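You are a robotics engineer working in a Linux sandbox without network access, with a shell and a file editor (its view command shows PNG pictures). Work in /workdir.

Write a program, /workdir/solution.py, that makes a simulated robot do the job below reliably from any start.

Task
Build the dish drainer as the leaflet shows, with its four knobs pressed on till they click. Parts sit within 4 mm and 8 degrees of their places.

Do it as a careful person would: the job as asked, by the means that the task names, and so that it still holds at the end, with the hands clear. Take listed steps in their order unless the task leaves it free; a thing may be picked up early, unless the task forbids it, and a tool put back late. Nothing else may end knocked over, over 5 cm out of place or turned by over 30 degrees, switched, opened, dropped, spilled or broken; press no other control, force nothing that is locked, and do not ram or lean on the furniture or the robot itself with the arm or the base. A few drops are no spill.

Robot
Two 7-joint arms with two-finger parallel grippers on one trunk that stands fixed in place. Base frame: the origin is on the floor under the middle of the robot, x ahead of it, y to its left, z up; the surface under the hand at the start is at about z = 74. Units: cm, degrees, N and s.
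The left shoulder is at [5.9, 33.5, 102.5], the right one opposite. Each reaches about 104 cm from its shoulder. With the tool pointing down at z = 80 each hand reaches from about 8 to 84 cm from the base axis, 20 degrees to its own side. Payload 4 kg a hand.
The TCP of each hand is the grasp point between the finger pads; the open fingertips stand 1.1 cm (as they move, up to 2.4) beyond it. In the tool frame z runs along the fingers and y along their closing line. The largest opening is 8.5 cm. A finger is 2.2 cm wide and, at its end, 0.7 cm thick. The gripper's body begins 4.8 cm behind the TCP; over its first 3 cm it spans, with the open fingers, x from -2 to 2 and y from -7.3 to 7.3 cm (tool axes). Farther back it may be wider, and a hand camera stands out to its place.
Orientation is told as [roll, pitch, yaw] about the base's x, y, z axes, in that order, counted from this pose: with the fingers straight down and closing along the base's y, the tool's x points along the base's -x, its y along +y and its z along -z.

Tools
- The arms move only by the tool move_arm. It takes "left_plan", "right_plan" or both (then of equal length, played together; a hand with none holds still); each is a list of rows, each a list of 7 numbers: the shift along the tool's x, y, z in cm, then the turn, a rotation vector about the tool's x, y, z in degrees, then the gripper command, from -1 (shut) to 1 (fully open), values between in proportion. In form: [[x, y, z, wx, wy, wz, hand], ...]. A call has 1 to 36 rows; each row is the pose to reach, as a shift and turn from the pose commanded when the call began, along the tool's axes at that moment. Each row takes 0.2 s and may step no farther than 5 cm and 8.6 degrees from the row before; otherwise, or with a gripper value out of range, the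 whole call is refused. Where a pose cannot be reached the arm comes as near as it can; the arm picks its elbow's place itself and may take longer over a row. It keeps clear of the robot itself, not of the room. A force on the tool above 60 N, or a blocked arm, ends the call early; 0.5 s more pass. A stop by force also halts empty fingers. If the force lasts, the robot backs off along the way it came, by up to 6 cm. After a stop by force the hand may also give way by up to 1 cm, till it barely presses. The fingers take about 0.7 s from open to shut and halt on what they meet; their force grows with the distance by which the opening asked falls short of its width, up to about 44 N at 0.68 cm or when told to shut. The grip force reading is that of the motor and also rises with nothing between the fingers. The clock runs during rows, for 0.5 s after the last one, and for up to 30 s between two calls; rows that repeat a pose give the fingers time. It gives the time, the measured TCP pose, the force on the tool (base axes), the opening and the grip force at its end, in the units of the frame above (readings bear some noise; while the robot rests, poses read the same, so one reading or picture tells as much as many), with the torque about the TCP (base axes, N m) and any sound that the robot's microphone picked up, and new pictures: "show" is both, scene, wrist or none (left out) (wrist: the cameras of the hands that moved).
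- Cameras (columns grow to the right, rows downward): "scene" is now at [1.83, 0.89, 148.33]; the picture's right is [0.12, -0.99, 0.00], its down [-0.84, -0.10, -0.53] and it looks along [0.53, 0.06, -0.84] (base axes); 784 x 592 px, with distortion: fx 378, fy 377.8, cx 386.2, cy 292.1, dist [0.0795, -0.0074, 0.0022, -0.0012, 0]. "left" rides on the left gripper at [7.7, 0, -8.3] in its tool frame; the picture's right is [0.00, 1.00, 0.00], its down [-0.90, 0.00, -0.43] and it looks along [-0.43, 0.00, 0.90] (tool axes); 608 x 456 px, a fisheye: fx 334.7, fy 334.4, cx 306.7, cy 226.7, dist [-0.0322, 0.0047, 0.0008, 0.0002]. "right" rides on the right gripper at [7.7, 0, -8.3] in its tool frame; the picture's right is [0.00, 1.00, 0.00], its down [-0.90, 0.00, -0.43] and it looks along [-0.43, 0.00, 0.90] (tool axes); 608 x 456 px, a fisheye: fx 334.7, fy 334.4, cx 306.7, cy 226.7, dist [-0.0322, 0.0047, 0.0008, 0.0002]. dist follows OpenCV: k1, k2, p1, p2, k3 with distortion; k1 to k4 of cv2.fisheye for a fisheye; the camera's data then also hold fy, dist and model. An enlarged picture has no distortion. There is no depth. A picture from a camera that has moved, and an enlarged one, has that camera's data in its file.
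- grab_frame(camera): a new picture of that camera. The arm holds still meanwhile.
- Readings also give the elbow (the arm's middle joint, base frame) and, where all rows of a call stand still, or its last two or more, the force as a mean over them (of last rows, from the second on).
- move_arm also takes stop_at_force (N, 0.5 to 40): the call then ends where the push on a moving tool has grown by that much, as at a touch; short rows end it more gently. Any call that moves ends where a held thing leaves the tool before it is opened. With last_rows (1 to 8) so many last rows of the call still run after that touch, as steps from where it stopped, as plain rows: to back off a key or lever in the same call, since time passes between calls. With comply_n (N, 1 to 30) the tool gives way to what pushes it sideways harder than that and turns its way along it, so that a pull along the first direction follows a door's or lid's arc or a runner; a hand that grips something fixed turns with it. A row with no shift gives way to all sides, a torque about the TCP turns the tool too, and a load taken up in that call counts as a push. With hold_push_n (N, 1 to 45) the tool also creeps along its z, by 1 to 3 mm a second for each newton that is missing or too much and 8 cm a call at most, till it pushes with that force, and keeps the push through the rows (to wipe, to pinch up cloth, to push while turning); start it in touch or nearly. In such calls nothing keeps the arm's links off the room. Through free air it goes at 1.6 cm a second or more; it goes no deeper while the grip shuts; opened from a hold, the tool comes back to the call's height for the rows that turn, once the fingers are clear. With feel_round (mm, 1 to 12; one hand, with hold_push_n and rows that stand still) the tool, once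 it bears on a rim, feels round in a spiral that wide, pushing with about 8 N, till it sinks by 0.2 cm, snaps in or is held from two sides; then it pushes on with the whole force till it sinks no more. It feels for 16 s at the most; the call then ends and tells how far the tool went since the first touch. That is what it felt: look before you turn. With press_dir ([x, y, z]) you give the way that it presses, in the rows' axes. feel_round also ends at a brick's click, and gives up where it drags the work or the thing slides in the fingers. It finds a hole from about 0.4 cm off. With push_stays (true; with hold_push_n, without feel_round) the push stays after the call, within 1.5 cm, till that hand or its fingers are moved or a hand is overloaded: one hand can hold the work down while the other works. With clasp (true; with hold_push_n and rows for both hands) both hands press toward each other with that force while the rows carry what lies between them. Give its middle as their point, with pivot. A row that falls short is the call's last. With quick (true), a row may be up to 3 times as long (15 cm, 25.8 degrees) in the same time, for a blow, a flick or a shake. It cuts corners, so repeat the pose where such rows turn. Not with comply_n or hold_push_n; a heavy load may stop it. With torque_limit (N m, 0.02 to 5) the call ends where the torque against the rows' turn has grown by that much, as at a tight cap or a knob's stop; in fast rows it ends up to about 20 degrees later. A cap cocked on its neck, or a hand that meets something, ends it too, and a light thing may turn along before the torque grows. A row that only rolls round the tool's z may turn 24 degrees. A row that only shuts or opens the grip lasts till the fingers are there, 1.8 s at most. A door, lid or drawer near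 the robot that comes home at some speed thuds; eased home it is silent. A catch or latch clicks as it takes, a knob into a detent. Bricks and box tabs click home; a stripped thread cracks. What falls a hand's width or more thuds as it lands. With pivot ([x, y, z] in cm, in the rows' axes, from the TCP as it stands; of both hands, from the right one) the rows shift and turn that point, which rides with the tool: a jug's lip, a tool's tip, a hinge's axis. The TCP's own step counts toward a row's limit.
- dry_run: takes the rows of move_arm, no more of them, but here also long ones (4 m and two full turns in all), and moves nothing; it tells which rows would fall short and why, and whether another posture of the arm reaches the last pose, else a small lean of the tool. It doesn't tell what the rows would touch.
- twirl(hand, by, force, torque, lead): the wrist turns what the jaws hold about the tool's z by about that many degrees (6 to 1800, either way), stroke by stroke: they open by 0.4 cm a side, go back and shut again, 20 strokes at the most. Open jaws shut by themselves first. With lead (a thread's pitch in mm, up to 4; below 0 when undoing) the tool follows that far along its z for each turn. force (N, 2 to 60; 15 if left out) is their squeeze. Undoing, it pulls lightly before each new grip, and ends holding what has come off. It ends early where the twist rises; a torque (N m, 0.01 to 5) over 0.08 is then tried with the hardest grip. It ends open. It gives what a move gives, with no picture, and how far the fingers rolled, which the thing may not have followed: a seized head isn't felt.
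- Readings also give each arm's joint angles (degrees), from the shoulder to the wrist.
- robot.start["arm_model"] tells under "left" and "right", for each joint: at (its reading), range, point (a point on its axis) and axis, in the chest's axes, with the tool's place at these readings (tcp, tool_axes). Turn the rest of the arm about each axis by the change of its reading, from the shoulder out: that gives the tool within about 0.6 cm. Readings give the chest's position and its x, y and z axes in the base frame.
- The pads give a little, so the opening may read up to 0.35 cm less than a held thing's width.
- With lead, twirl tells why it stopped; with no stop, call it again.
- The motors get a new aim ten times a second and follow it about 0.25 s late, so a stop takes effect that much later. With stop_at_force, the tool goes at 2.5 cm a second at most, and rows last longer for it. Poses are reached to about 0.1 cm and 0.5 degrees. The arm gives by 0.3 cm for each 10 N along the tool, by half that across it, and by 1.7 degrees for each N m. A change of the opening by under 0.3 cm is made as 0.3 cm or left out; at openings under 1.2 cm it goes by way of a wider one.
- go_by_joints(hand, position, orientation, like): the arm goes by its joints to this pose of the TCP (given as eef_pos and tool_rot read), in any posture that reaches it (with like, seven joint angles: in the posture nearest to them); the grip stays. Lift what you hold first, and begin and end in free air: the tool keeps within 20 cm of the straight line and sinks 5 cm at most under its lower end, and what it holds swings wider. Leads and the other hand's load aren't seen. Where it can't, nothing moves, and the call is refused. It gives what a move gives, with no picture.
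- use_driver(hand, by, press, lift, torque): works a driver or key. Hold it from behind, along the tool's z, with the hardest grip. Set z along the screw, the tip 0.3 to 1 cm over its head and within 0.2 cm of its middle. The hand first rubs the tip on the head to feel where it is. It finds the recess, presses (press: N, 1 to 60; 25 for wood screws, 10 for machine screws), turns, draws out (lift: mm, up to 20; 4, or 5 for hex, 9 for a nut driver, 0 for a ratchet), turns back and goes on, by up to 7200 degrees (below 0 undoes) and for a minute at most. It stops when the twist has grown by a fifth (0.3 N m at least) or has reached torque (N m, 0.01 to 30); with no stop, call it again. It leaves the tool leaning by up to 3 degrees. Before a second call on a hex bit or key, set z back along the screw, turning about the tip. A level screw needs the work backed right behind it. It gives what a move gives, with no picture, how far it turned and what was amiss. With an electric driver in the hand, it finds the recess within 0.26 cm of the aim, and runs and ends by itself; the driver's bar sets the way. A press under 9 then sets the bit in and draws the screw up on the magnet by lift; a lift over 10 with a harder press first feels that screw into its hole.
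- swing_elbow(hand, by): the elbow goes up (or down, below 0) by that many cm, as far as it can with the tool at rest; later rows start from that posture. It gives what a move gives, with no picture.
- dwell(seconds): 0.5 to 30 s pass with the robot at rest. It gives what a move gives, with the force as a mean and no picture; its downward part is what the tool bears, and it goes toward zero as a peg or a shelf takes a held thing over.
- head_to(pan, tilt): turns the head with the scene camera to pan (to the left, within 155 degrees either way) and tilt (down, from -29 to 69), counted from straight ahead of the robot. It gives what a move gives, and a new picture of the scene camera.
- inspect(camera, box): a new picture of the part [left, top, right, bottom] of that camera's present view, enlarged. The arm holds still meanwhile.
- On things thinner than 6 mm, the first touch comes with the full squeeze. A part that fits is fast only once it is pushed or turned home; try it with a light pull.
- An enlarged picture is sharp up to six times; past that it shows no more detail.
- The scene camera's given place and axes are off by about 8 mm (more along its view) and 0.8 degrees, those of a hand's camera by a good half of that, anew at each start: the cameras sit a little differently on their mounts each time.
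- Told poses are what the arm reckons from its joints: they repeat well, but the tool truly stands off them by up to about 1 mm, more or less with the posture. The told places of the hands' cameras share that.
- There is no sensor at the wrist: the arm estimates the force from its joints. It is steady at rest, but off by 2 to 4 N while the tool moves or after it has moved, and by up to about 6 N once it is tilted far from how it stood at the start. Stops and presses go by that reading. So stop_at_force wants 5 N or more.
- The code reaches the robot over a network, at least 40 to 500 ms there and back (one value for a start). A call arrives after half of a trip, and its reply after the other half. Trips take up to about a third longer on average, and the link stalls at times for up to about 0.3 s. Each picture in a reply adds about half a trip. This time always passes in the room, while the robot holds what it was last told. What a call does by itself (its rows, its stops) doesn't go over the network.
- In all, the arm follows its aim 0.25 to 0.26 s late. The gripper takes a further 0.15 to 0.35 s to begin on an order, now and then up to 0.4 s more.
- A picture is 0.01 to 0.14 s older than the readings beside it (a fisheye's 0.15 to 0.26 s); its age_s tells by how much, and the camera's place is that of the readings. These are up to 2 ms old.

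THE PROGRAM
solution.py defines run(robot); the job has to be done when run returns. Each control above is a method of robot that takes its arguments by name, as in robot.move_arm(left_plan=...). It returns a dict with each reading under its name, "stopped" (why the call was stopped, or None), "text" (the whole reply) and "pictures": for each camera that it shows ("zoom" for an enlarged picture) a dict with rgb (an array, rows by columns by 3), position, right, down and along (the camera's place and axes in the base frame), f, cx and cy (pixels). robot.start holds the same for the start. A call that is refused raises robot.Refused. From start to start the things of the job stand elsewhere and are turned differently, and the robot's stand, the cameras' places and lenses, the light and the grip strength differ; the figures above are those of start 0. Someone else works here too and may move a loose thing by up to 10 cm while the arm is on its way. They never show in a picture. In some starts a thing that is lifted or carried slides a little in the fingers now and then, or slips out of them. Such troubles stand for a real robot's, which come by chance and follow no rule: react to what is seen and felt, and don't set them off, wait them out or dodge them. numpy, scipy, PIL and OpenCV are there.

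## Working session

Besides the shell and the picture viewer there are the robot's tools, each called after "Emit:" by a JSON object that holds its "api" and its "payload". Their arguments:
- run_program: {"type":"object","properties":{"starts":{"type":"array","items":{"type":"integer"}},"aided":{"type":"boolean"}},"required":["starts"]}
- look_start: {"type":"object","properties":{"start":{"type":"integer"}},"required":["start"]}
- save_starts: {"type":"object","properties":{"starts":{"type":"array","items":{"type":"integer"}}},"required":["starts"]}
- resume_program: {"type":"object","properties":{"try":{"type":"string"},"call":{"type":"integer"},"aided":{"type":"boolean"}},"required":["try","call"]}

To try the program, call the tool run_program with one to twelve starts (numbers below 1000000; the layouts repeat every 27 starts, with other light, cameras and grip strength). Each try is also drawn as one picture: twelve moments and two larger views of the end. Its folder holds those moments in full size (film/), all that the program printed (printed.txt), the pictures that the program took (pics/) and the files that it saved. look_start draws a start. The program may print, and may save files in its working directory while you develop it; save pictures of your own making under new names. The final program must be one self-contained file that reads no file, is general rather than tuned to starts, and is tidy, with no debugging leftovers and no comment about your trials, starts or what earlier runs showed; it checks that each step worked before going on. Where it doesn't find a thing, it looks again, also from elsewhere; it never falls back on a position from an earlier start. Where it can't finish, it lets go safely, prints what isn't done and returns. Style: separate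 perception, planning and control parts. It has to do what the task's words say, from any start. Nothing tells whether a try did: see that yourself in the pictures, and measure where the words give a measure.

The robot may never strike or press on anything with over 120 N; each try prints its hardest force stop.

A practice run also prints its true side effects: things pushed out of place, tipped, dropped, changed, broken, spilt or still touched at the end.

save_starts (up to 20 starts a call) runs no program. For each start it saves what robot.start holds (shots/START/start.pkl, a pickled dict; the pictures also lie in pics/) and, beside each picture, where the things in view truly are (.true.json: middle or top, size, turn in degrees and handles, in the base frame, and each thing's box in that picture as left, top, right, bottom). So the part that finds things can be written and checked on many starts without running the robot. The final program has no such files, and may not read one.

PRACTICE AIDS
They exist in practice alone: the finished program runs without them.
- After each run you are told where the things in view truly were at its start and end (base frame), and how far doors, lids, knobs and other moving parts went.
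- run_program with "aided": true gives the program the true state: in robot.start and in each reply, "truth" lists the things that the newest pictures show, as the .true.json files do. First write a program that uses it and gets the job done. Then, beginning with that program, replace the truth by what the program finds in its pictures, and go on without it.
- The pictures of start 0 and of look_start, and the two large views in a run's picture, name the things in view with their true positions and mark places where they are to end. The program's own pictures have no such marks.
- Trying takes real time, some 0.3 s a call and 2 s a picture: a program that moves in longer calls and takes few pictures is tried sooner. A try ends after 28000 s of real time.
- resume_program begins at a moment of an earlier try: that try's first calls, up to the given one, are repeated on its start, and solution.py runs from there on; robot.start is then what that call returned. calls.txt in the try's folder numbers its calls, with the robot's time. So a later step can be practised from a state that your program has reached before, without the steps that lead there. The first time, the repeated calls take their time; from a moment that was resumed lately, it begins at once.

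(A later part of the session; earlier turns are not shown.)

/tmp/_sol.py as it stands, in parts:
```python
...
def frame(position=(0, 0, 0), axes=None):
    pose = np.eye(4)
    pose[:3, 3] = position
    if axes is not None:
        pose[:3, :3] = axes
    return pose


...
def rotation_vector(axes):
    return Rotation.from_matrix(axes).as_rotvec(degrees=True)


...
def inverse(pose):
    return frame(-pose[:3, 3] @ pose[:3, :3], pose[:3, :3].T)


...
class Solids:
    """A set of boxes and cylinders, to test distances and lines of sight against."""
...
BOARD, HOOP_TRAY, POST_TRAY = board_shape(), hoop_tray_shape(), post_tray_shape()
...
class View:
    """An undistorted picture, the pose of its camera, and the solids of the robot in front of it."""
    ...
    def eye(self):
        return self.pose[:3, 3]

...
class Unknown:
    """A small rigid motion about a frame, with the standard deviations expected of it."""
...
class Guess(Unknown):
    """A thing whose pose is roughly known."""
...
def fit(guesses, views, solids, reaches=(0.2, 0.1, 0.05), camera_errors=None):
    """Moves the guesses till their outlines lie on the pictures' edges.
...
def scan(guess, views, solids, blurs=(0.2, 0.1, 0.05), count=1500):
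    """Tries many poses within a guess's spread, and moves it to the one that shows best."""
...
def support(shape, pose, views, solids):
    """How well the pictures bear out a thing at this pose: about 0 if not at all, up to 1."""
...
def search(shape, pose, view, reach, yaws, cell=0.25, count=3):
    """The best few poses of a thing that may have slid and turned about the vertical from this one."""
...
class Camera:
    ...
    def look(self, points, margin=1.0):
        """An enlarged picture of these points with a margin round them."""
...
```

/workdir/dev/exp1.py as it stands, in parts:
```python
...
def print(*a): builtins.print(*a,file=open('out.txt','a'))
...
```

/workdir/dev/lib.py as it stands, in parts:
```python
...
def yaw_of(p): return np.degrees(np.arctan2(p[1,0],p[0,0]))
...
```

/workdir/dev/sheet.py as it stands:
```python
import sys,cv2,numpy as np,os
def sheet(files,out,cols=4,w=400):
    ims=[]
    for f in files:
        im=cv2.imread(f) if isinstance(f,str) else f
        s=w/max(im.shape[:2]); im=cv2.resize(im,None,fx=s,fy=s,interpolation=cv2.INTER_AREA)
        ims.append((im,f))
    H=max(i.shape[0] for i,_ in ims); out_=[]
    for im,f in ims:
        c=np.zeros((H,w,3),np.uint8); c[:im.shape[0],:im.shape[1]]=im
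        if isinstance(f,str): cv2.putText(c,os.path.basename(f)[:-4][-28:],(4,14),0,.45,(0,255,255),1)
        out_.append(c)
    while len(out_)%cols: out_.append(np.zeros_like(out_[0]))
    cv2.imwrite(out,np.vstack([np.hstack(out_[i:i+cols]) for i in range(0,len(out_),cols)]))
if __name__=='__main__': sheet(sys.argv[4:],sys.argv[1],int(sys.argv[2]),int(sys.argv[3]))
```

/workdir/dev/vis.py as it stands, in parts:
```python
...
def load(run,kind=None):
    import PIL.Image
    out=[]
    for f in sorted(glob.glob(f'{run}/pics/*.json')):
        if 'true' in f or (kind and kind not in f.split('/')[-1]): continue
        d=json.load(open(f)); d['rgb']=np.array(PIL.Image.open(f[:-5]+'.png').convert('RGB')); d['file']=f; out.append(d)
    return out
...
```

View /workdir/dev/o.png

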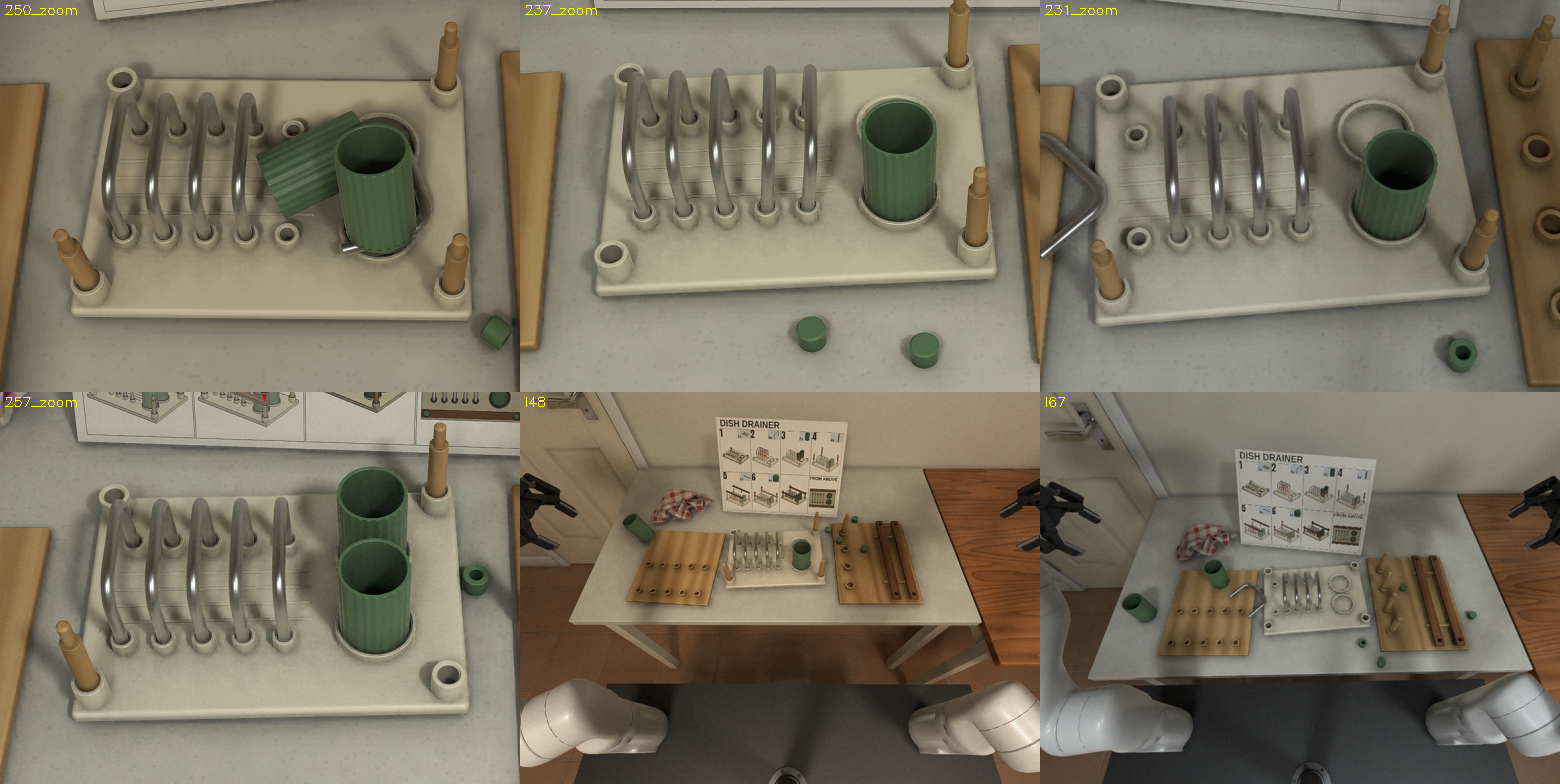

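```bash
cd /workdir
cat >> dev/lib.py <<'E'
def loadrun(run):
    out=[]
    for tag,c,pic,pose,rs,truth,arms in pickle.load(open(run+'/data.pkl','rb')):
        S=Solids(rs['poses'],rs['halves'],rs['rounds']); out.append(dict(tag=tag,cam=c,pic=pic,pose=pose,S=S,truth=truth,arms=arms))
    return out
def mkview(d,corr=None): 
    v=View(d['pic'],d['pose']@(corr[d['cam']] if corr else np.eye(4)),d['S']); return v
RUNS=sorted(glob.glob('/workdir/runs/01[012]_*'))
E
cat > dev/a3.py <<'E'
exec(open('/workdir/dev/lib.py').read())
out={}
for run in RUNS:
    D=loadrun(run); tb=[t for t in D[1]['truth'] if 'board' in t['name']][0]; t0=time.time()
    v=mkview(D[3]); g=Guess(BOARD,search(BOARD,frame((*tb['centre'][:2],74)),v,4,range(-102,-78,3))[0],(.3,.3,0),(0,0,2)); scan(g,[v],Solids()); fit([g],[v],Solids()); B0=g.pose
    corr={}; Bs={}; s=''
    for h in ('left','right'):
        V=[mkview(d) for d in D if d['cam']==h and d['tag'] in('calib','watch')]
        # per view board estimate, then joint
        E=Unknown(np.eye(4),.5,.8); g=Guess(BOARD,B0,(1.5,1.5,.3),(0,0,1.5))
        errs=[[E,Unknown(np.eye(4),.03,.04)] for v in V]
        M=[]
        for v in V:
            p=search(BOARD,B0,v,3.5,(-2,0,2),count=1)[0]; q=Guess(BOARD,p,(.3,.3,.4),(.7,.7,1.5)); scan(q,[v],Solids()); fit([q],[v],Solids()); M.append(q.pose)
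        # linear start: feed the measured boards as shifted views
        m=np.mean([p[:3,3] for p in M[1:]],0); g=Guess(BOARD,frame((*m[:2],74),B0[:3,:3]),(1.5,1.5,.3),(0,0,1.5))
        fit([g],V,Solids(),(.6,.4,.25,.15,.08,.05),errs)
        corr[h]=E.motion; Bs[h]=g.pose
        s+=f" | {h[0]} {(g.pose[:3,3]-(*tb['centre'][:2],74)).round(2)} {yaw_of(g.pose)-tb['yaw']:.1f} E {(E.value*E.spread).round(2)} sup {min(support(BOARD,g.pose,[v],Solids()) for v in V):.2f} res {max(np.abs(e[1].value).max() for e in errs):.1f}"
    B=frame((Bs['left'][:3,3]+Bs['right'][:3,3])/2,Bs['left'][:3,:3])
    v=mkview(D[3]); E=Unknown(np.eye(4),(.8,.8,1.2),.8)
    # start from the offset seen
    v.pose=B@inverse(B0)@v.pose; first=v.pose
    g=Guess(BOARD,B,0,0); E=Unknown(inverse(v.pose)@frame(B[:3,3]),1,1); fit([g],[v],Solids(),(.2,.1,.05,.05),[[E]]); corr['scene']=inverse(D[3]['pose'])@v.pose
    print(run[-2:],s,'| sc',corr['scene'][:3,3].round(1),rotation_vector(corr['scene'][:3,:3]).round(1),round(support(BOARD,B,[v],Solids()),2),round(time.time()-t0))
    out[run]=(corr,B,Bs)
pickle.dump(out,open('dev/cal.pkl','wb'))
E
python3 dev/a3.py
```

```text
30  | l [-0.03  0.01 -0.12] 0.3 E [-0.1   0.23  0.55 -0.07  0.51 -0.07] sup 0.81 res 1.1 | r [-0.17  0.6  -0.26] 0.2 E [-0.33 -0.08  0.15  0.09  0.52 -0.33] sup -0.31 res 3.4 | sc [-0.2 -0.2 -0.3] [-1.1 -0.2  0.1] 0.97 4
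31  | l [-0.01 -0.04  0.01] 0.4 E [ 0.22  0.53 -0.47  0.11 -0.09  0.48] sup 0.02 res 6.3 | r [ 0.02 -0.02 -0.1 ] 1.1 E [-0.34 -0.04  0.47 -0.27  0.13 -0.53] sup -0.02 res 3.9 | sc [-0.3 -0.3  0. ] [ 0.  -0.8  0.2] 0.97 4
32  | l [-0.09 -0.09 -0.1 ] -0.4 E [-0.35  0.02  0.6  -0.23  0.16  0.12] sup 0.83 res 1.3 | r [-0.02 -0.02 -0.21] -0.3 E [-0.4  -0.09 -0.01  0.21  0.23  0.1 ] sup 0.78 res 1.1 | sc [-0.3  0.3  2.9] [ 1.  -0.8  0.5] 0.96 4
35  | l [-0.04  0.08 -0.14] -0.1 E [ 0.11  0.37  0.73 -0.01 -0.06  0.37] sup 0.81 res 0.9 | r [-0.11 -0.08 -0.04] -0.1 E [ 0.13  0.45  0.05  0.12 -0.04  0.13] sup 0.78 res 2.0 | sc [0.  0.4 0.1] [ 0.6  0.9 -0.3] 0.98 4
36  | l [-0.07  0.05 -0.09] 0.3 E [-0.08 -0.12  0.33 -0.1  -0.18 -0.53] sup 0.77 res 1.3 | r [-0.1  -0.02 -0.07] 0.1 E [ 0.17 -0.35 -0.15 -0.24 -0.25 -0.02] sup 0.76 res 1.7 | sc [ 0.   0.1 -0.8] [ 0.  -0.7 -0.5] 0.96 4
38  | l [ 0.21 -0.08  0.11] -0.2 E [-0.14  0.03  0.78  0.09  0.16  0.87] sup -0.21 res 6.3 | r [ 0.02  0.08 -0.1 ] 0.2 E [-0.14  0.16 -0.13 -0.17  0.1   0.16] sup 0.09 res 4.6 | sc [-0.3 -0.6  1.3] [-0.1  0.7  0.1] 0.97 4
42  | l [-0.02 -0.05 -0.06] 0.4 E [-0.15 -0.08 -0.52 -0.08 -0.27  0.12] sup 0.79 res 1.3 | r [ 0.01 -0.04 -0.12] 0.4 E [ 0.29  0.05  0.47  0.26 -0.56  0.1 ] sup 0.75 res 1.3 | sc [ 0.   0.8 -1.9] [ 0.2 -0.2 -0.2] 0.98 4
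43  | l [-0.03 -0.03 -0.13] 0.1 E [-0.21 -0.19  0.3   0.1   0.49 -0.61] sup 0.76 res 3.3 | r [ 0.01  0.   -0.18] -0.1 E [ 0.25 -0.25  0.18  0.28  0.16 -0.04] sup -0.00 res 4.0 | sc [ 0.4  0.2 -1.5] [-0.1 -0.2  0.1] 0.96 4
44  | l [-0.03 -0.06 -0.01] -0.2 E [-0.04 -0.23  0.1   0.14  0.2   0.22] sup 0.79 res 1.3 | r [ 0.01 -0.09 -0.11] -0.2 E [-0.27  0.23 -0.16  0.3  -0.34 -0.3 ] sup 0.63 res 1.4 | sc [-0.2 -0.6 -0.6] [-0.1 -0.   0.8] 0.95 4
45  | l [-0.01 -0.02  0.05] 0.2 E [ 0.1   0.54 -0.19 -0.05  0.24  0.11] sup 0.01 res 6.9 | r [-0.03  0.02 -0.05] -0.0 E [ 0.01  0.02 -0.25 -0.09  0.42 -0.11] sup 0.79 res 2.4 | sc [ 0.1 -0.4 -1.4] [-0.4  0.2  0.4] 0.98 4
48  | l [-0.02 -0.03 -0.12] -0.4 E [ 0.1  -0.24  0.01  0.22 -0.04 -0.26] sup 0.83 res 1.5 | r [ 0.06 -0.04 -0.18] -0.4 E [ 0.06  0.39  0.25  0.28  0.07 -0.09] sup 0.79 res 1.6 | sc [0.8 0.1 1.3] [-0.4 -0.1 -0.1] 0.97 4
52  | l [-0.08 -0.04  0.36] -0.1 E [ 0.53  0.33 -0.97 -0.37 -0.43  0.22] sup -0.01 res 4.0 | r [ 0.03 -0.07 -0.05] 0.0 E [ 0.15  0.23 -0.38 -0.17  0.5   0.08] sup 0.78 res 2.4 | sc [-0.2 -0.4 -0.7] [ 0.1 -0.   0.2] 0.98 5
53  | l [-0.08 -0.05 -0.11] -0.5 E [ 0.39 -0.13  0.13  0.1   0.01  0.3 ] sup 0.79 res 0.9 | r [-0.05 -0.03 -0.08] 0.8 E [-0.28  0.   -0.44 -0.13 -0.07 -1.42] sup -0.02 res 3.5 | sc [-0.5  0.5 -0.2] [ 0.2 -0.   0.8] 0.98 4
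54  | l [0.25 0.05 0.22] -1.4 E [ 0.46  0.15 -0.32  0.18 -0.39  1.08] sup -0.15 res 2.9 | r [-0.01 -0.05 -0.08] -0.1 E [-0.38 -0.33  0.46 -0.31 -0.06  0.13] sup 0.81 res 1.2 | sc [-1.5 -0.  -1. ] [0.1 0.5 0.9] 0.96 4
55  | l [ 0.01 -0.04 -0.09] 0.1 E [ 0.25  0.18  0.2   0.04 -0.32 -0.12] sup 0.77 res 0.9 | r [ 1.24  0.18 -0.16] -1.4 E [-0.12  0.1  -0.04  0.22  0.23  0.42] sup -0.03 res 0.8 | sc [-0.6 -0.9  0.2] [-0.3 -0.2 -0.6] 0.98 4
60  | l [-0.05 -0.03 -0.07] -0.5 E [-0.26 -0.55 -0.12 -0.34  0.22 -0.17] sup 0.77 res 1.1 | r [ 0.89  0.44 -0.08] -0.8 E [-0.37 -0.17 -0.46 -0.24  0.56  0.4 ] sup -0.03 res 3.7 | sc [-0.4  0.2  0.3] [-1.1 -0.5  0.8] 0.95 4
64  | l [-0.03 -0.02 -0.18] 0.6 E [-0.51  0.24 -0.83  0.18  0.4   0.07] sup 0.67 res 1.4 | r [ 0.01 -0.04 -0.14] 0.3 E [-0.42 -0.09 -0.63  0.16  0.04  0.02] sup 0.76 res 1.8 | sc [-0.4 -0.8  2.5] [ 0.1 -0.8 -0.4] 0.97 4
67  | l [ 0.09  0.07 -0.09] -0.1 E [-0.02 -0.05  0.    0.03 -0.09 -0.51] sup 0.84 res 1.4 | r [ 0.08 -0.05 -0.23] -0.1 E [-0.18 -0.33  0.31  0.24 -0.06  0.34] sup 0.09 res 4.2 | sc [-0.2 -0.1 -1. ] [-0.3  0.8  0.9] 0.98 4
68  | l [ 0.02  0.08 -0.11] -0.7 E [ 0.14 -0.76 -0.11 -0.38 -0.24  0.52] sup -0.18 res 5.9 | r [-0.04 -0.04 -0.17] -0.3 E [ 0.47 -0.2  -0.41  0.2   0.02 -0.11] sup 0.03 res 3.4 | sc [-0.4 -0.6 -1.1] [ 0.2 -0.1 -0.7] 0.96 4
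```

```bash
cd /workdir; ls; ls src dev runs | head -100; wc -l src/*.py
```

```text
dev
pics
runs
shots
solution.py
src
start0
dev:
a1.py
a2.py
a3.py
base.py
cal.pkl
events.py
exp1.py
kin.py
lib.py
list.py
m0.png
m1.png
m2.png
m3.png
m4.png
mont.py
o.png
o2.png
sheet.py
t1.py
t10.py
t2.py
t3.py
t4.py
t5.py
t6.py
t7.py
t8.py
t9.py
vis.py

runs:
002_start1
004_start0
005_start0
006_start0
007_start0
008_start0
009_start0
010_start30
011_start31
011_start32
011_start35
011_start36
011_start38
011_start42
012_start43
012_start44
012_start45
012_start48
012_start52
012_start53
012_start54
012_start55
012_start60
012_start64
012_start67
012_start68

src:
00_head.py
10_geometry.py
20_models.py
30_vision.py
50_motion.py
70_rig.py
   19 src/00_head.py
  159 src/10_geometry.py
  203 src/20_models.py
  263 src/30_vision.py
  123 src/50_motion.py
  106 src/70_rig.py
  873 total
```

```bash
cd /workdir; cat src/00_head.py src/10_geometry.py src/20_models.py
```

```text
"""Builds the dish drainer of the leaflet: hoops, cups, posts, rails, knobs.

The file has five parts:
  geometry    frames and simple solids
  models      what the things look like, where they belong, how they can be held
  perception  finding and measuring things in pictures
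  planning    choosing arms, grips, stops on the way and paths
  control     moving the arms, and the job itself

Lengths are in cm, angles in degrees, poses are 4 x 4 matrices in the base frame.
"""
import functools
import itertools
from dataclasses import dataclass

import cv2
import numpy as np
from scipy import fft
from scipy.spatial.transform import Rotation
# ======================================================================================
# Geometry
# ======================================================================================

X, Y, Z = np.eye(3)


def unit(vectors):
    vectors = np.asarray(vectors, float)
    return vectors / np.maximum(np.linalg.norm(vectors, axis=-1, keepdims=True), 1e-12)


def dot(a, b):
    return (a * b).sum(-1)


def angle(a, b):
    return np.degrees(np.arccos(np.clip(dot(unit(a), unit(b)), -1, 1)))


def frame(position=(0, 0, 0), axes=None):
    pose = np.eye(4)
    pose[:3, 3] = position
    if axes is not None:
        pose[:3, :3] = axes
    return pose


def shift(x, y, z):
    return frame((x, y, z))


def rotation(vector):
    return Rotation.from_rotvec(vector, degrees=True).as_matrix()


def rotation_vector(axes):
    return Rotation.from_matrix(axes).as_rotvec(degrees=True)


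def turn(axis, degrees):
    return frame(axes=rotation(np.asarray(axis, float) * degrees))


def swing(start, end):
    """The rotation vector of the least turn that takes one direction to another."""
    axis = np.cross(start, end)
    if np.linalg.norm(axis) < 1e-9:
        axis = np.cross(start, X if abs(start[0]) < 0.9 else Y)
    return unit(axis) * angle(start, end)


def inverse(pose):
    return frame(-pose[:3, 3] @ pose[:3, :3], pose[:3, :3].T)


def moved(pose, points):
    return np.asarray(points, float) @ pose[:3, :3].T + pose[:3, 3]


def raised(pose, by):
    return shift(0, 0, by) @ pose


def difference(a, b):
    """The distance and the angle between two poses."""
    return (np.linalg.norm(a[:3, 3] - b[:3, 3]),
            np.linalg.norm(rotation_vector(a[:3, :3].T @ b[:3, :3])))


def spaced(low, high, spacing):
    """The middles of equal pieces, about so long, of an interval."""
    count = max(1, int(round((high - low) / spacing)))
    return low + (np.arange(count) + 0.5) * (high - low) / count


def ring(radius, spacing):
    """Horizontal unit vectors toward points so far apart on a circle."""
    turns = spaced(0, 2 * np.pi, min(spacing / radius, 0.4))
    return np.stack([np.cos(turns), np.sin(turns), 0 * turns], -1)


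class Solids:
    """A set of boxes and cylinders, to test distances and lines of sight against."""

    def __init__(self, poses=(), halves=(), rounds=()):
        self.poses = np.array(poses, float).reshape(-1, 4, 4)
        self.halves = np.array(halves, float).reshape(-1, 3)
        self.rounds = np.array(rounds, bool)

    @classmethod
    def box(cls, pose, size):
        return cls([pose], [np.array(size) / 2], [False])

    @classmethod
    def rod(cls, start, end, radius):
        along = np.subtract(end, start)
        pose = frame(np.add(start, end) / 2, rotation(swing(Z, along)))
        return cls([pose], [(radius, radius, np.linalg.norm(along) / 2)], [True])

    def __add__(self, other):
        return Solids(np.concatenate([self.poses, other.poses]),
                      np.concatenate([self.halves, other.halves]),
                      np.concatenate([self.rounds, other.rounds]))

    def at(self, pose):
        return Solids(pose @ self.poses, self.halves, self.rounds)

    def _only(self, chosen):
        return Solids(self.poses[chosen], self.halves[chosen], self.rounds[chosen])

    def _local(self, points):
        return (points[None] - self.poses[:, None, :3, 3]) @ self.poses[:, :3, :3]

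    def _distances(self, points):
        local = np.abs(self._local(points))
        local[self.rounds, :, 0] = np.hypot(local[self.rounds, :, 0], local[self.rounds, :, 1])
        local[self.rounds, :, 1] = 0
        outside = local - self.halves[:, None]
        return np.linalg.norm(np.maximum(outside, 0), axis=-1) + np.minimum(outside.max(-1), 0)

    def distance(self, points, limit=5.0):
        """Each point's distance from the nearest solid, up to a limit; negative inside."""
        middle = points.mean(0)
        spread = np.linalg.norm(points - middle, axis=1).max()
        near = self._only(self._distances(middle[None])[:, 0] < spread + limit)
        return near._distances(points).min(0, initial=limit)

    def hide(self, eye, points, slack=0.03):
        """Whether each point is hidden from the eye."""
        middle = points.mean(0)
        spread = np.linalg.norm(points - middle, axis=1).max()
        sight = np.linspace(middle, eye, 40)
        near = self._only(self._distances(sight).min(1) < spread + np.linalg.norm(eye - middle) / 70)
        start = near._local(points)
        way = near._local(eye[None]) - start + 1e-9
        halves = near.halves[:, None] - slack
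        first, second = (-halves - start) / way, (halves - start) / way
        enter = np.maximum(np.minimum(first, second).max(-1), 0)
        leave = np.minimum(np.maximum(first, second).min(-1), 1)
        a, b = dot(way[..., :2], way[..., :2]), dot(way[..., :2], start[..., :2])
        root = np.sqrt(np.maximum(b * b - a * (dot(start[..., :2], start[..., :2]) - halves[..., 0] ** 2), 0))
        enter = np.where(near.rounds[:, None], np.maximum(enter, (-b - root) / a), enter)
        leave = np.where(near.rounds[:, None], np.minimum(leave, (-b + root) / a), leave)
        return (enter < leave).any(0)

    def skin(self, spacing):
        """Points about so far apart on the surfaces."""
        found = []
        for pose, half, is_round in zip(self.poses, self.halves, self.rounds):
            steps = [np.linspace(-h, h, int(np.ceil(2 * h / spacing)) + 1) for h in half]
            if is_round:
                points = [r * half[0] + z * Z for r in ring(half[0], 1.2 * spacing)[::1 + (half[0] < spacing)]
                          for z in steps[2]] + [half[2] * Z, -half[2] * Z]
            else:
                points = np.array(list(itertools.product(*steps)))
                points = points[np.isclose(np.abs(points), half).any(1)]
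            found.append(moved(pose, points))
        return np.concatenate(found)
# ======================================================================================
# Models
# ======================================================================================

# What tells a thing from its surroundings at an edge: (shade, sign of the step into the thing).
LIGHT, DARK, GREEN, RED, WARM, ANY, NONE = (0, 1), (0, -1), (1, 1), (1, -1), (2, 1), (3, 1), (3, 0)


@dataclass
class Outline:
    """Points on edges, with the edge's direction, the way out of the thing, and their cues."""
    points: np.ndarray
    along: np.ndarray
    outward: np.ndarray
    cues: np.ndarray

    def only(self, chosen):
        return Outline(self.points[chosen], self.along[chosen], self.outward[chosen], self.cues[chosen])


class Shape:
    """A kind of thing, as solids and as the edges that a camera sees of it."""

    def __init__(self, name, spacing=0.25):
        self.name, self.spacing = name, spacing
        self.solids = Solids()
        self._creases = np.zeros((0, 13))  # point, two face normals, cue as contour, cue as fold
        self._sides = np.zeros((0, 9))     # point on an axis, the axis, radius, cue

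    def _crease(self, points, face, other_face, contour, fold):
        columns = [np.broadcast_to(c, (len(points), np.shape(c)[-1]))
                   for c in (points, face, other_face, contour, fold)]
        self._creases = np.vstack([self._creases, np.hstack(columns)])

    def line(self, start, end, face, other_face, contour, fold=None):
        start, end = np.array(start, float), np.array(end, float)
        steps = spaced(0, np.linalg.norm(end - start), self.spacing)[:, None]
        self._crease(start + steps * unit(end - start), face, other_face, contour, fold or contour)
        return self

    def rim(self, centre, radius, contour, fold=None, face=Z, hole=False, spacing=None):
        outward = ring(radius, spacing or self.spacing)
        self._crease(centre + radius * outward, face, -outward if hole else outward, contour, fold or contour)
        return self

    def rod(self, start, end, radius, cue):
        start, end = np.array(start, float), np.array(end, float)
        self.solids += Solids.rod(start, end, radius)
        axis = unit(end - start)
        sides = [[*(start + step * axis), *axis, radius, *cue]
                 for step in spaced(0, np.linalg.norm(end - start), self.spacing)]
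        self._sides = np.vstack([self._sides, sides])
        return self

    def socket(self, x, y, foot, top, inner, outer, cue):
        self.solids += Solids.rod((x, y, foot), (x, y, top), outer)
        return (self.rim((x, y, top), inner, LIGHT, hole=True, spacing=0.3)
                .rim((x, y, top), outer, cue, spacing=0.3))

    def block(self, centre, size, contour, fold=NONE):
        self.solids += Solids.box(frame(centre), size)
        reach = np.diag(size) / 2
        for axis, a, b in itertools.product(range(3), (-1, 1), (-1, 1)):
            first, second = a * reach[axis - 1], b * reach[axis - 2]
            middle = centre + first + second
            self.line(middle - reach[axis], middle + reach[axis], unit(first), unit(second), contour, fold)
        return self

    def outline(self, pose, eye):
        """The edges that face the eye when the thing is at this pose."""
        eye = moved(inverse(pose), eye)
        points, face, other, contour, fold = np.split(self._creases, [3, 6, 9, 11], axis=1)
        sight = unit(eye - points)
        front, other_front = dot(sight, face)[:, None] > 0.08, dot(sight, other)[:, None] > 0.08
        cues = np.where(front & other_front, fold, contour) * np.where(front | other_front, 1, (1, 0))
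        pieces = [(points, np.cross(face, other), np.where(front, other, face), cues)]
        points, axis, radius, cues = np.split(self._sides, [3, 6, 7], axis=1)
        across = eye - points - dot(eye - points, axis)[:, None] * axis
        lean = np.minimum(radius / np.linalg.norm(across, axis=1, keepdims=True), 1)
        for side in (-1, 1):
            normal = lean * unit(across) + side * np.sqrt(1 - lean ** 2) * np.cross(axis, unit(across))
            pieces.append((points + radius * normal, axis, normal, cues * np.where(lean < 0.7, 1, (1, 0))))
        points, along, outward, cues = (np.vstack(column) for column in zip(*pieces))
        axes = pose[:3, :3].T
        return Outline(moved(pose, points), along @ axes, outward @ axes, cues.astype(int)).only(cues[:, 1] != 0)


# The board: x runs along it toward the rings, the origin lies on the table under its middle.
PLATE_TOP = 1.6
HOOP_SPAN = 4.8
HOOP_ROW = [1.0 - 3.2 * i for i in range(5)]
RINGS = [(8.3, 3.6), (8.3, -3.6)]
CORNERS = [(x, y) for y in (9.2, -9.2) for x in (-13.8, 13.8)]
TRAY_TOP = 1.2
HOOP_COLLARS = [(-6.0, 4.5 * i) for i in range(-2, 3)]
POST_COLLARS = [(7.0 * (i - 1.5), 8.6) for i in range(4)]
RAIL_RESTS = [(0, -3.9), (0, -9.7)]
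BATTEN_TOP = 2.0
POST_SHOULDER, POST_LENGTH, RAIL_THICKNESS, RAIL_HOLE = 7.8, 10.0, 1.0, 13.8
HOOP_BAR, CUP_HEIGHT, KNOB_HEIGHT = 7.55, 8.5, 1.8


def board_shape():
    shape = Shape("board", 0.8).block((0, 0, PLATE_TOP - 0.6), (31, 22, 1.2), NONE)
    for x, y in CORNERS:
        shape.socket(x, y, PLATE_TOP, 3.8, 0.84, 1.26, LIGHT)
    for x, y in itertools.product(HOOP_ROW, (-HOOP_SPAN, HOOP_SPAN)):
        shape.socket(x, y, PLATE_TOP, 3.0, 0.555, 0.935, LIGHT)
    for x, y in RINGS:
        shape.socket(x, y, PLATE_TOP, 2.6, 2.86, 3.235, LIGHT)
    return shape


def hoop_tray_shape():
    shape = Shape("hoop tray", 0.6).block((0, 0, TRAY_TOP / 2), (28, 25, TRAY_TOP), WARM)
    for (x, y), side in itertools.product(HOOP_COLLARS, (-HOOP_SPAN, HOOP_SPAN)):
        shape.socket(x + side, y, TRAY_TOP, 2.4, 0.67, 1.0, NONE)
    return shape


def post_tray_shape():
    shape = Shape("post tray", 0.6).block((0, 0, TRAY_TOP / 2), (32, 24.5, TRAY_TOP), WARM)
    for x, y in POST_COLLARS:
        shape.socket(x, y, TRAY_TOP, 2.7, 1.0, 1.35, NONE)
    for x in (-9, 9):
        shape.block((x, -6.65, (TRAY_TOP + BATTEN_TOP) / 2), (1.0, 9.9, BATTEN_TOP - TRAY_TOP), NONE)
    return shape


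def hoop_shape():
    shape, bend = Shape("hoop"), 2.2
    corner = [(HOOP_SPAN - bend * (1 - np.cos(a)), 0, HOOP_BAR - bend * (1 - np.sin(a)))
              for a in np.linspace(0, np.pi / 2, 5)]
    half = [(HOOP_SPAN, 0, 0)] + corner
    line = half + [(-x, y, z) for x, y, z in reversed(half)]
    for start, end in zip(line, line[1:]):
        shape.rod(start, end, 0.5, ANY)
    return shape


def cup_shape():
    return (Shape("cup", 0.3).rod((0, 0, 0), (0, 0, CUP_HEIGHT), 2.8, GREEN)
            .rim((0, 0, 0), 2.8, GREEN, NONE, face=-Z).rim((0, 0, CUP_HEIGHT), 2.8, GREEN, NONE)
            .rim((0, 0, CUP_HEIGHT), 2.55, ANY, hole=True))


def post_shape():
    return (Shape("post", 0.2).rod((0, 0, 0), (0, 0, POST_SHOULDER), 0.8, ANY)
            .rod((0, 0, POST_SHOULDER), (0, 0, POST_LENGTH - 0.2), 0.5, ANY)
            .rim((0, 0, 0), 0.8, ANY, face=-Z).rim((0, 0, POST_SHOULDER), 0.8, ANY)
            .rim((0, 0, POST_LENGTH - 0.2), 0.5, ANY))


def rail_shape():
    shape = Shape("rail", 0.4).block((0, 0, RAIL_THICKNESS / 2), (30.6, 2.4, RAIL_THICKNESS), RED)
    for x, (z, face) in itertools.product((-RAIL_HOLE, RAIL_HOLE), ((0, -Z), (RAIL_THICKNESS, Z))):
        shape.rim((x, 0, z), 0.57, ANY, face=face, hole=True, spacing=0.15)
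    return shape


def knob_shape():
    return (Shape("knob", 0.15).rod((0, 0, 0), (0, 0, KNOB_HEIGHT - 0.15), 1.1, GREEN)
            .rim((0, 0, 0), 1.1, GREEN, ANY, face=-Z).rim((0, 0, KNOB_HEIGHT - 0.15), 1.1, GREEN, NONE))


BOARD, HOOP_TRAY, POST_TRAY = board_shape(), hoop_tray_shape(), post_tray_shape()
HOOP, CUP, POST, RAIL, KNOB = hoop_shape(), cup_shape(), post_shape(), rail_shape(), knob_shape()


def fingertip_reach(opening):
    """How far the fingertips stand beyond the TCP."""
    return 2.4 - 5.7 * (1 - np.cos(np.arcsin(opening / 11.4 - 0.103)))


def hand_solids(opening):
    """The pads, the fingers' links and the rest of the hand, in the tool frame."""
    tip, inner = fingertip_reach(opening), opening / 2
    pads, links = Solids(), Solids.box(shift(0, 0, -6.5), (4.0, 8.0, 3.4))
    for side in (-1, 1):
        pads += Solids.box(shift(0, side * (inner + 0.4), tip - 1.875), (2.2, 0.8, 3.75))
        back = [(inner + 0.4, tip - 0.7), (inner + 0.95, tip - 2.3), (inner + 1.1, tip - 3.8),
                (inner + 2.5, tip - 4.9), (5.5 + 0.15 * opening, -6.2), (5.0 + 0.15 * opening, -9.0)]
        for start, end in zip(back, back[1:]):
            along = np.array([0, side * (end[0] - start[0]), end[1] - start[1]])
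            middle = (0, side * start[0], start[1]) + along / 2
            links += Solids.box(frame(middle, rotation(swing(-Z, along))),
                                (2.2 if start[1] > tip - 1 else 2.7, 1.0, np.linalg.norm(along)))
        links += Solids.box(shift(0, side * (inner + 1.3), tip - 5.6), (3.9, 2.6, 3.4))
    body = (Solids.rod((0, 0, -7.8), (0, 0, -14), 4.3) + Solids.rod((0, 0, -14), (0, 0, -34), 4.8)
            + Solids.box(shift(4.5, 0, -17.5), (8.5, 9.6, 4.0)) + Solids.box(shift(5, 0, -12.5), (4, 3, 4)))
    camera = Solids.box(shift(8.3, 0, -9.9) @ turn(Y, -25.5), (4.2, 4.4, 3.0))
    return pads, links, body, camera


@dataclass(eq=False)
class Body:
    """A thing in the room."""
    shape: Shape
    pose: np.ndarray

    @property
    def solids(self):
        return self.shape.solids.at(self.pose)
```

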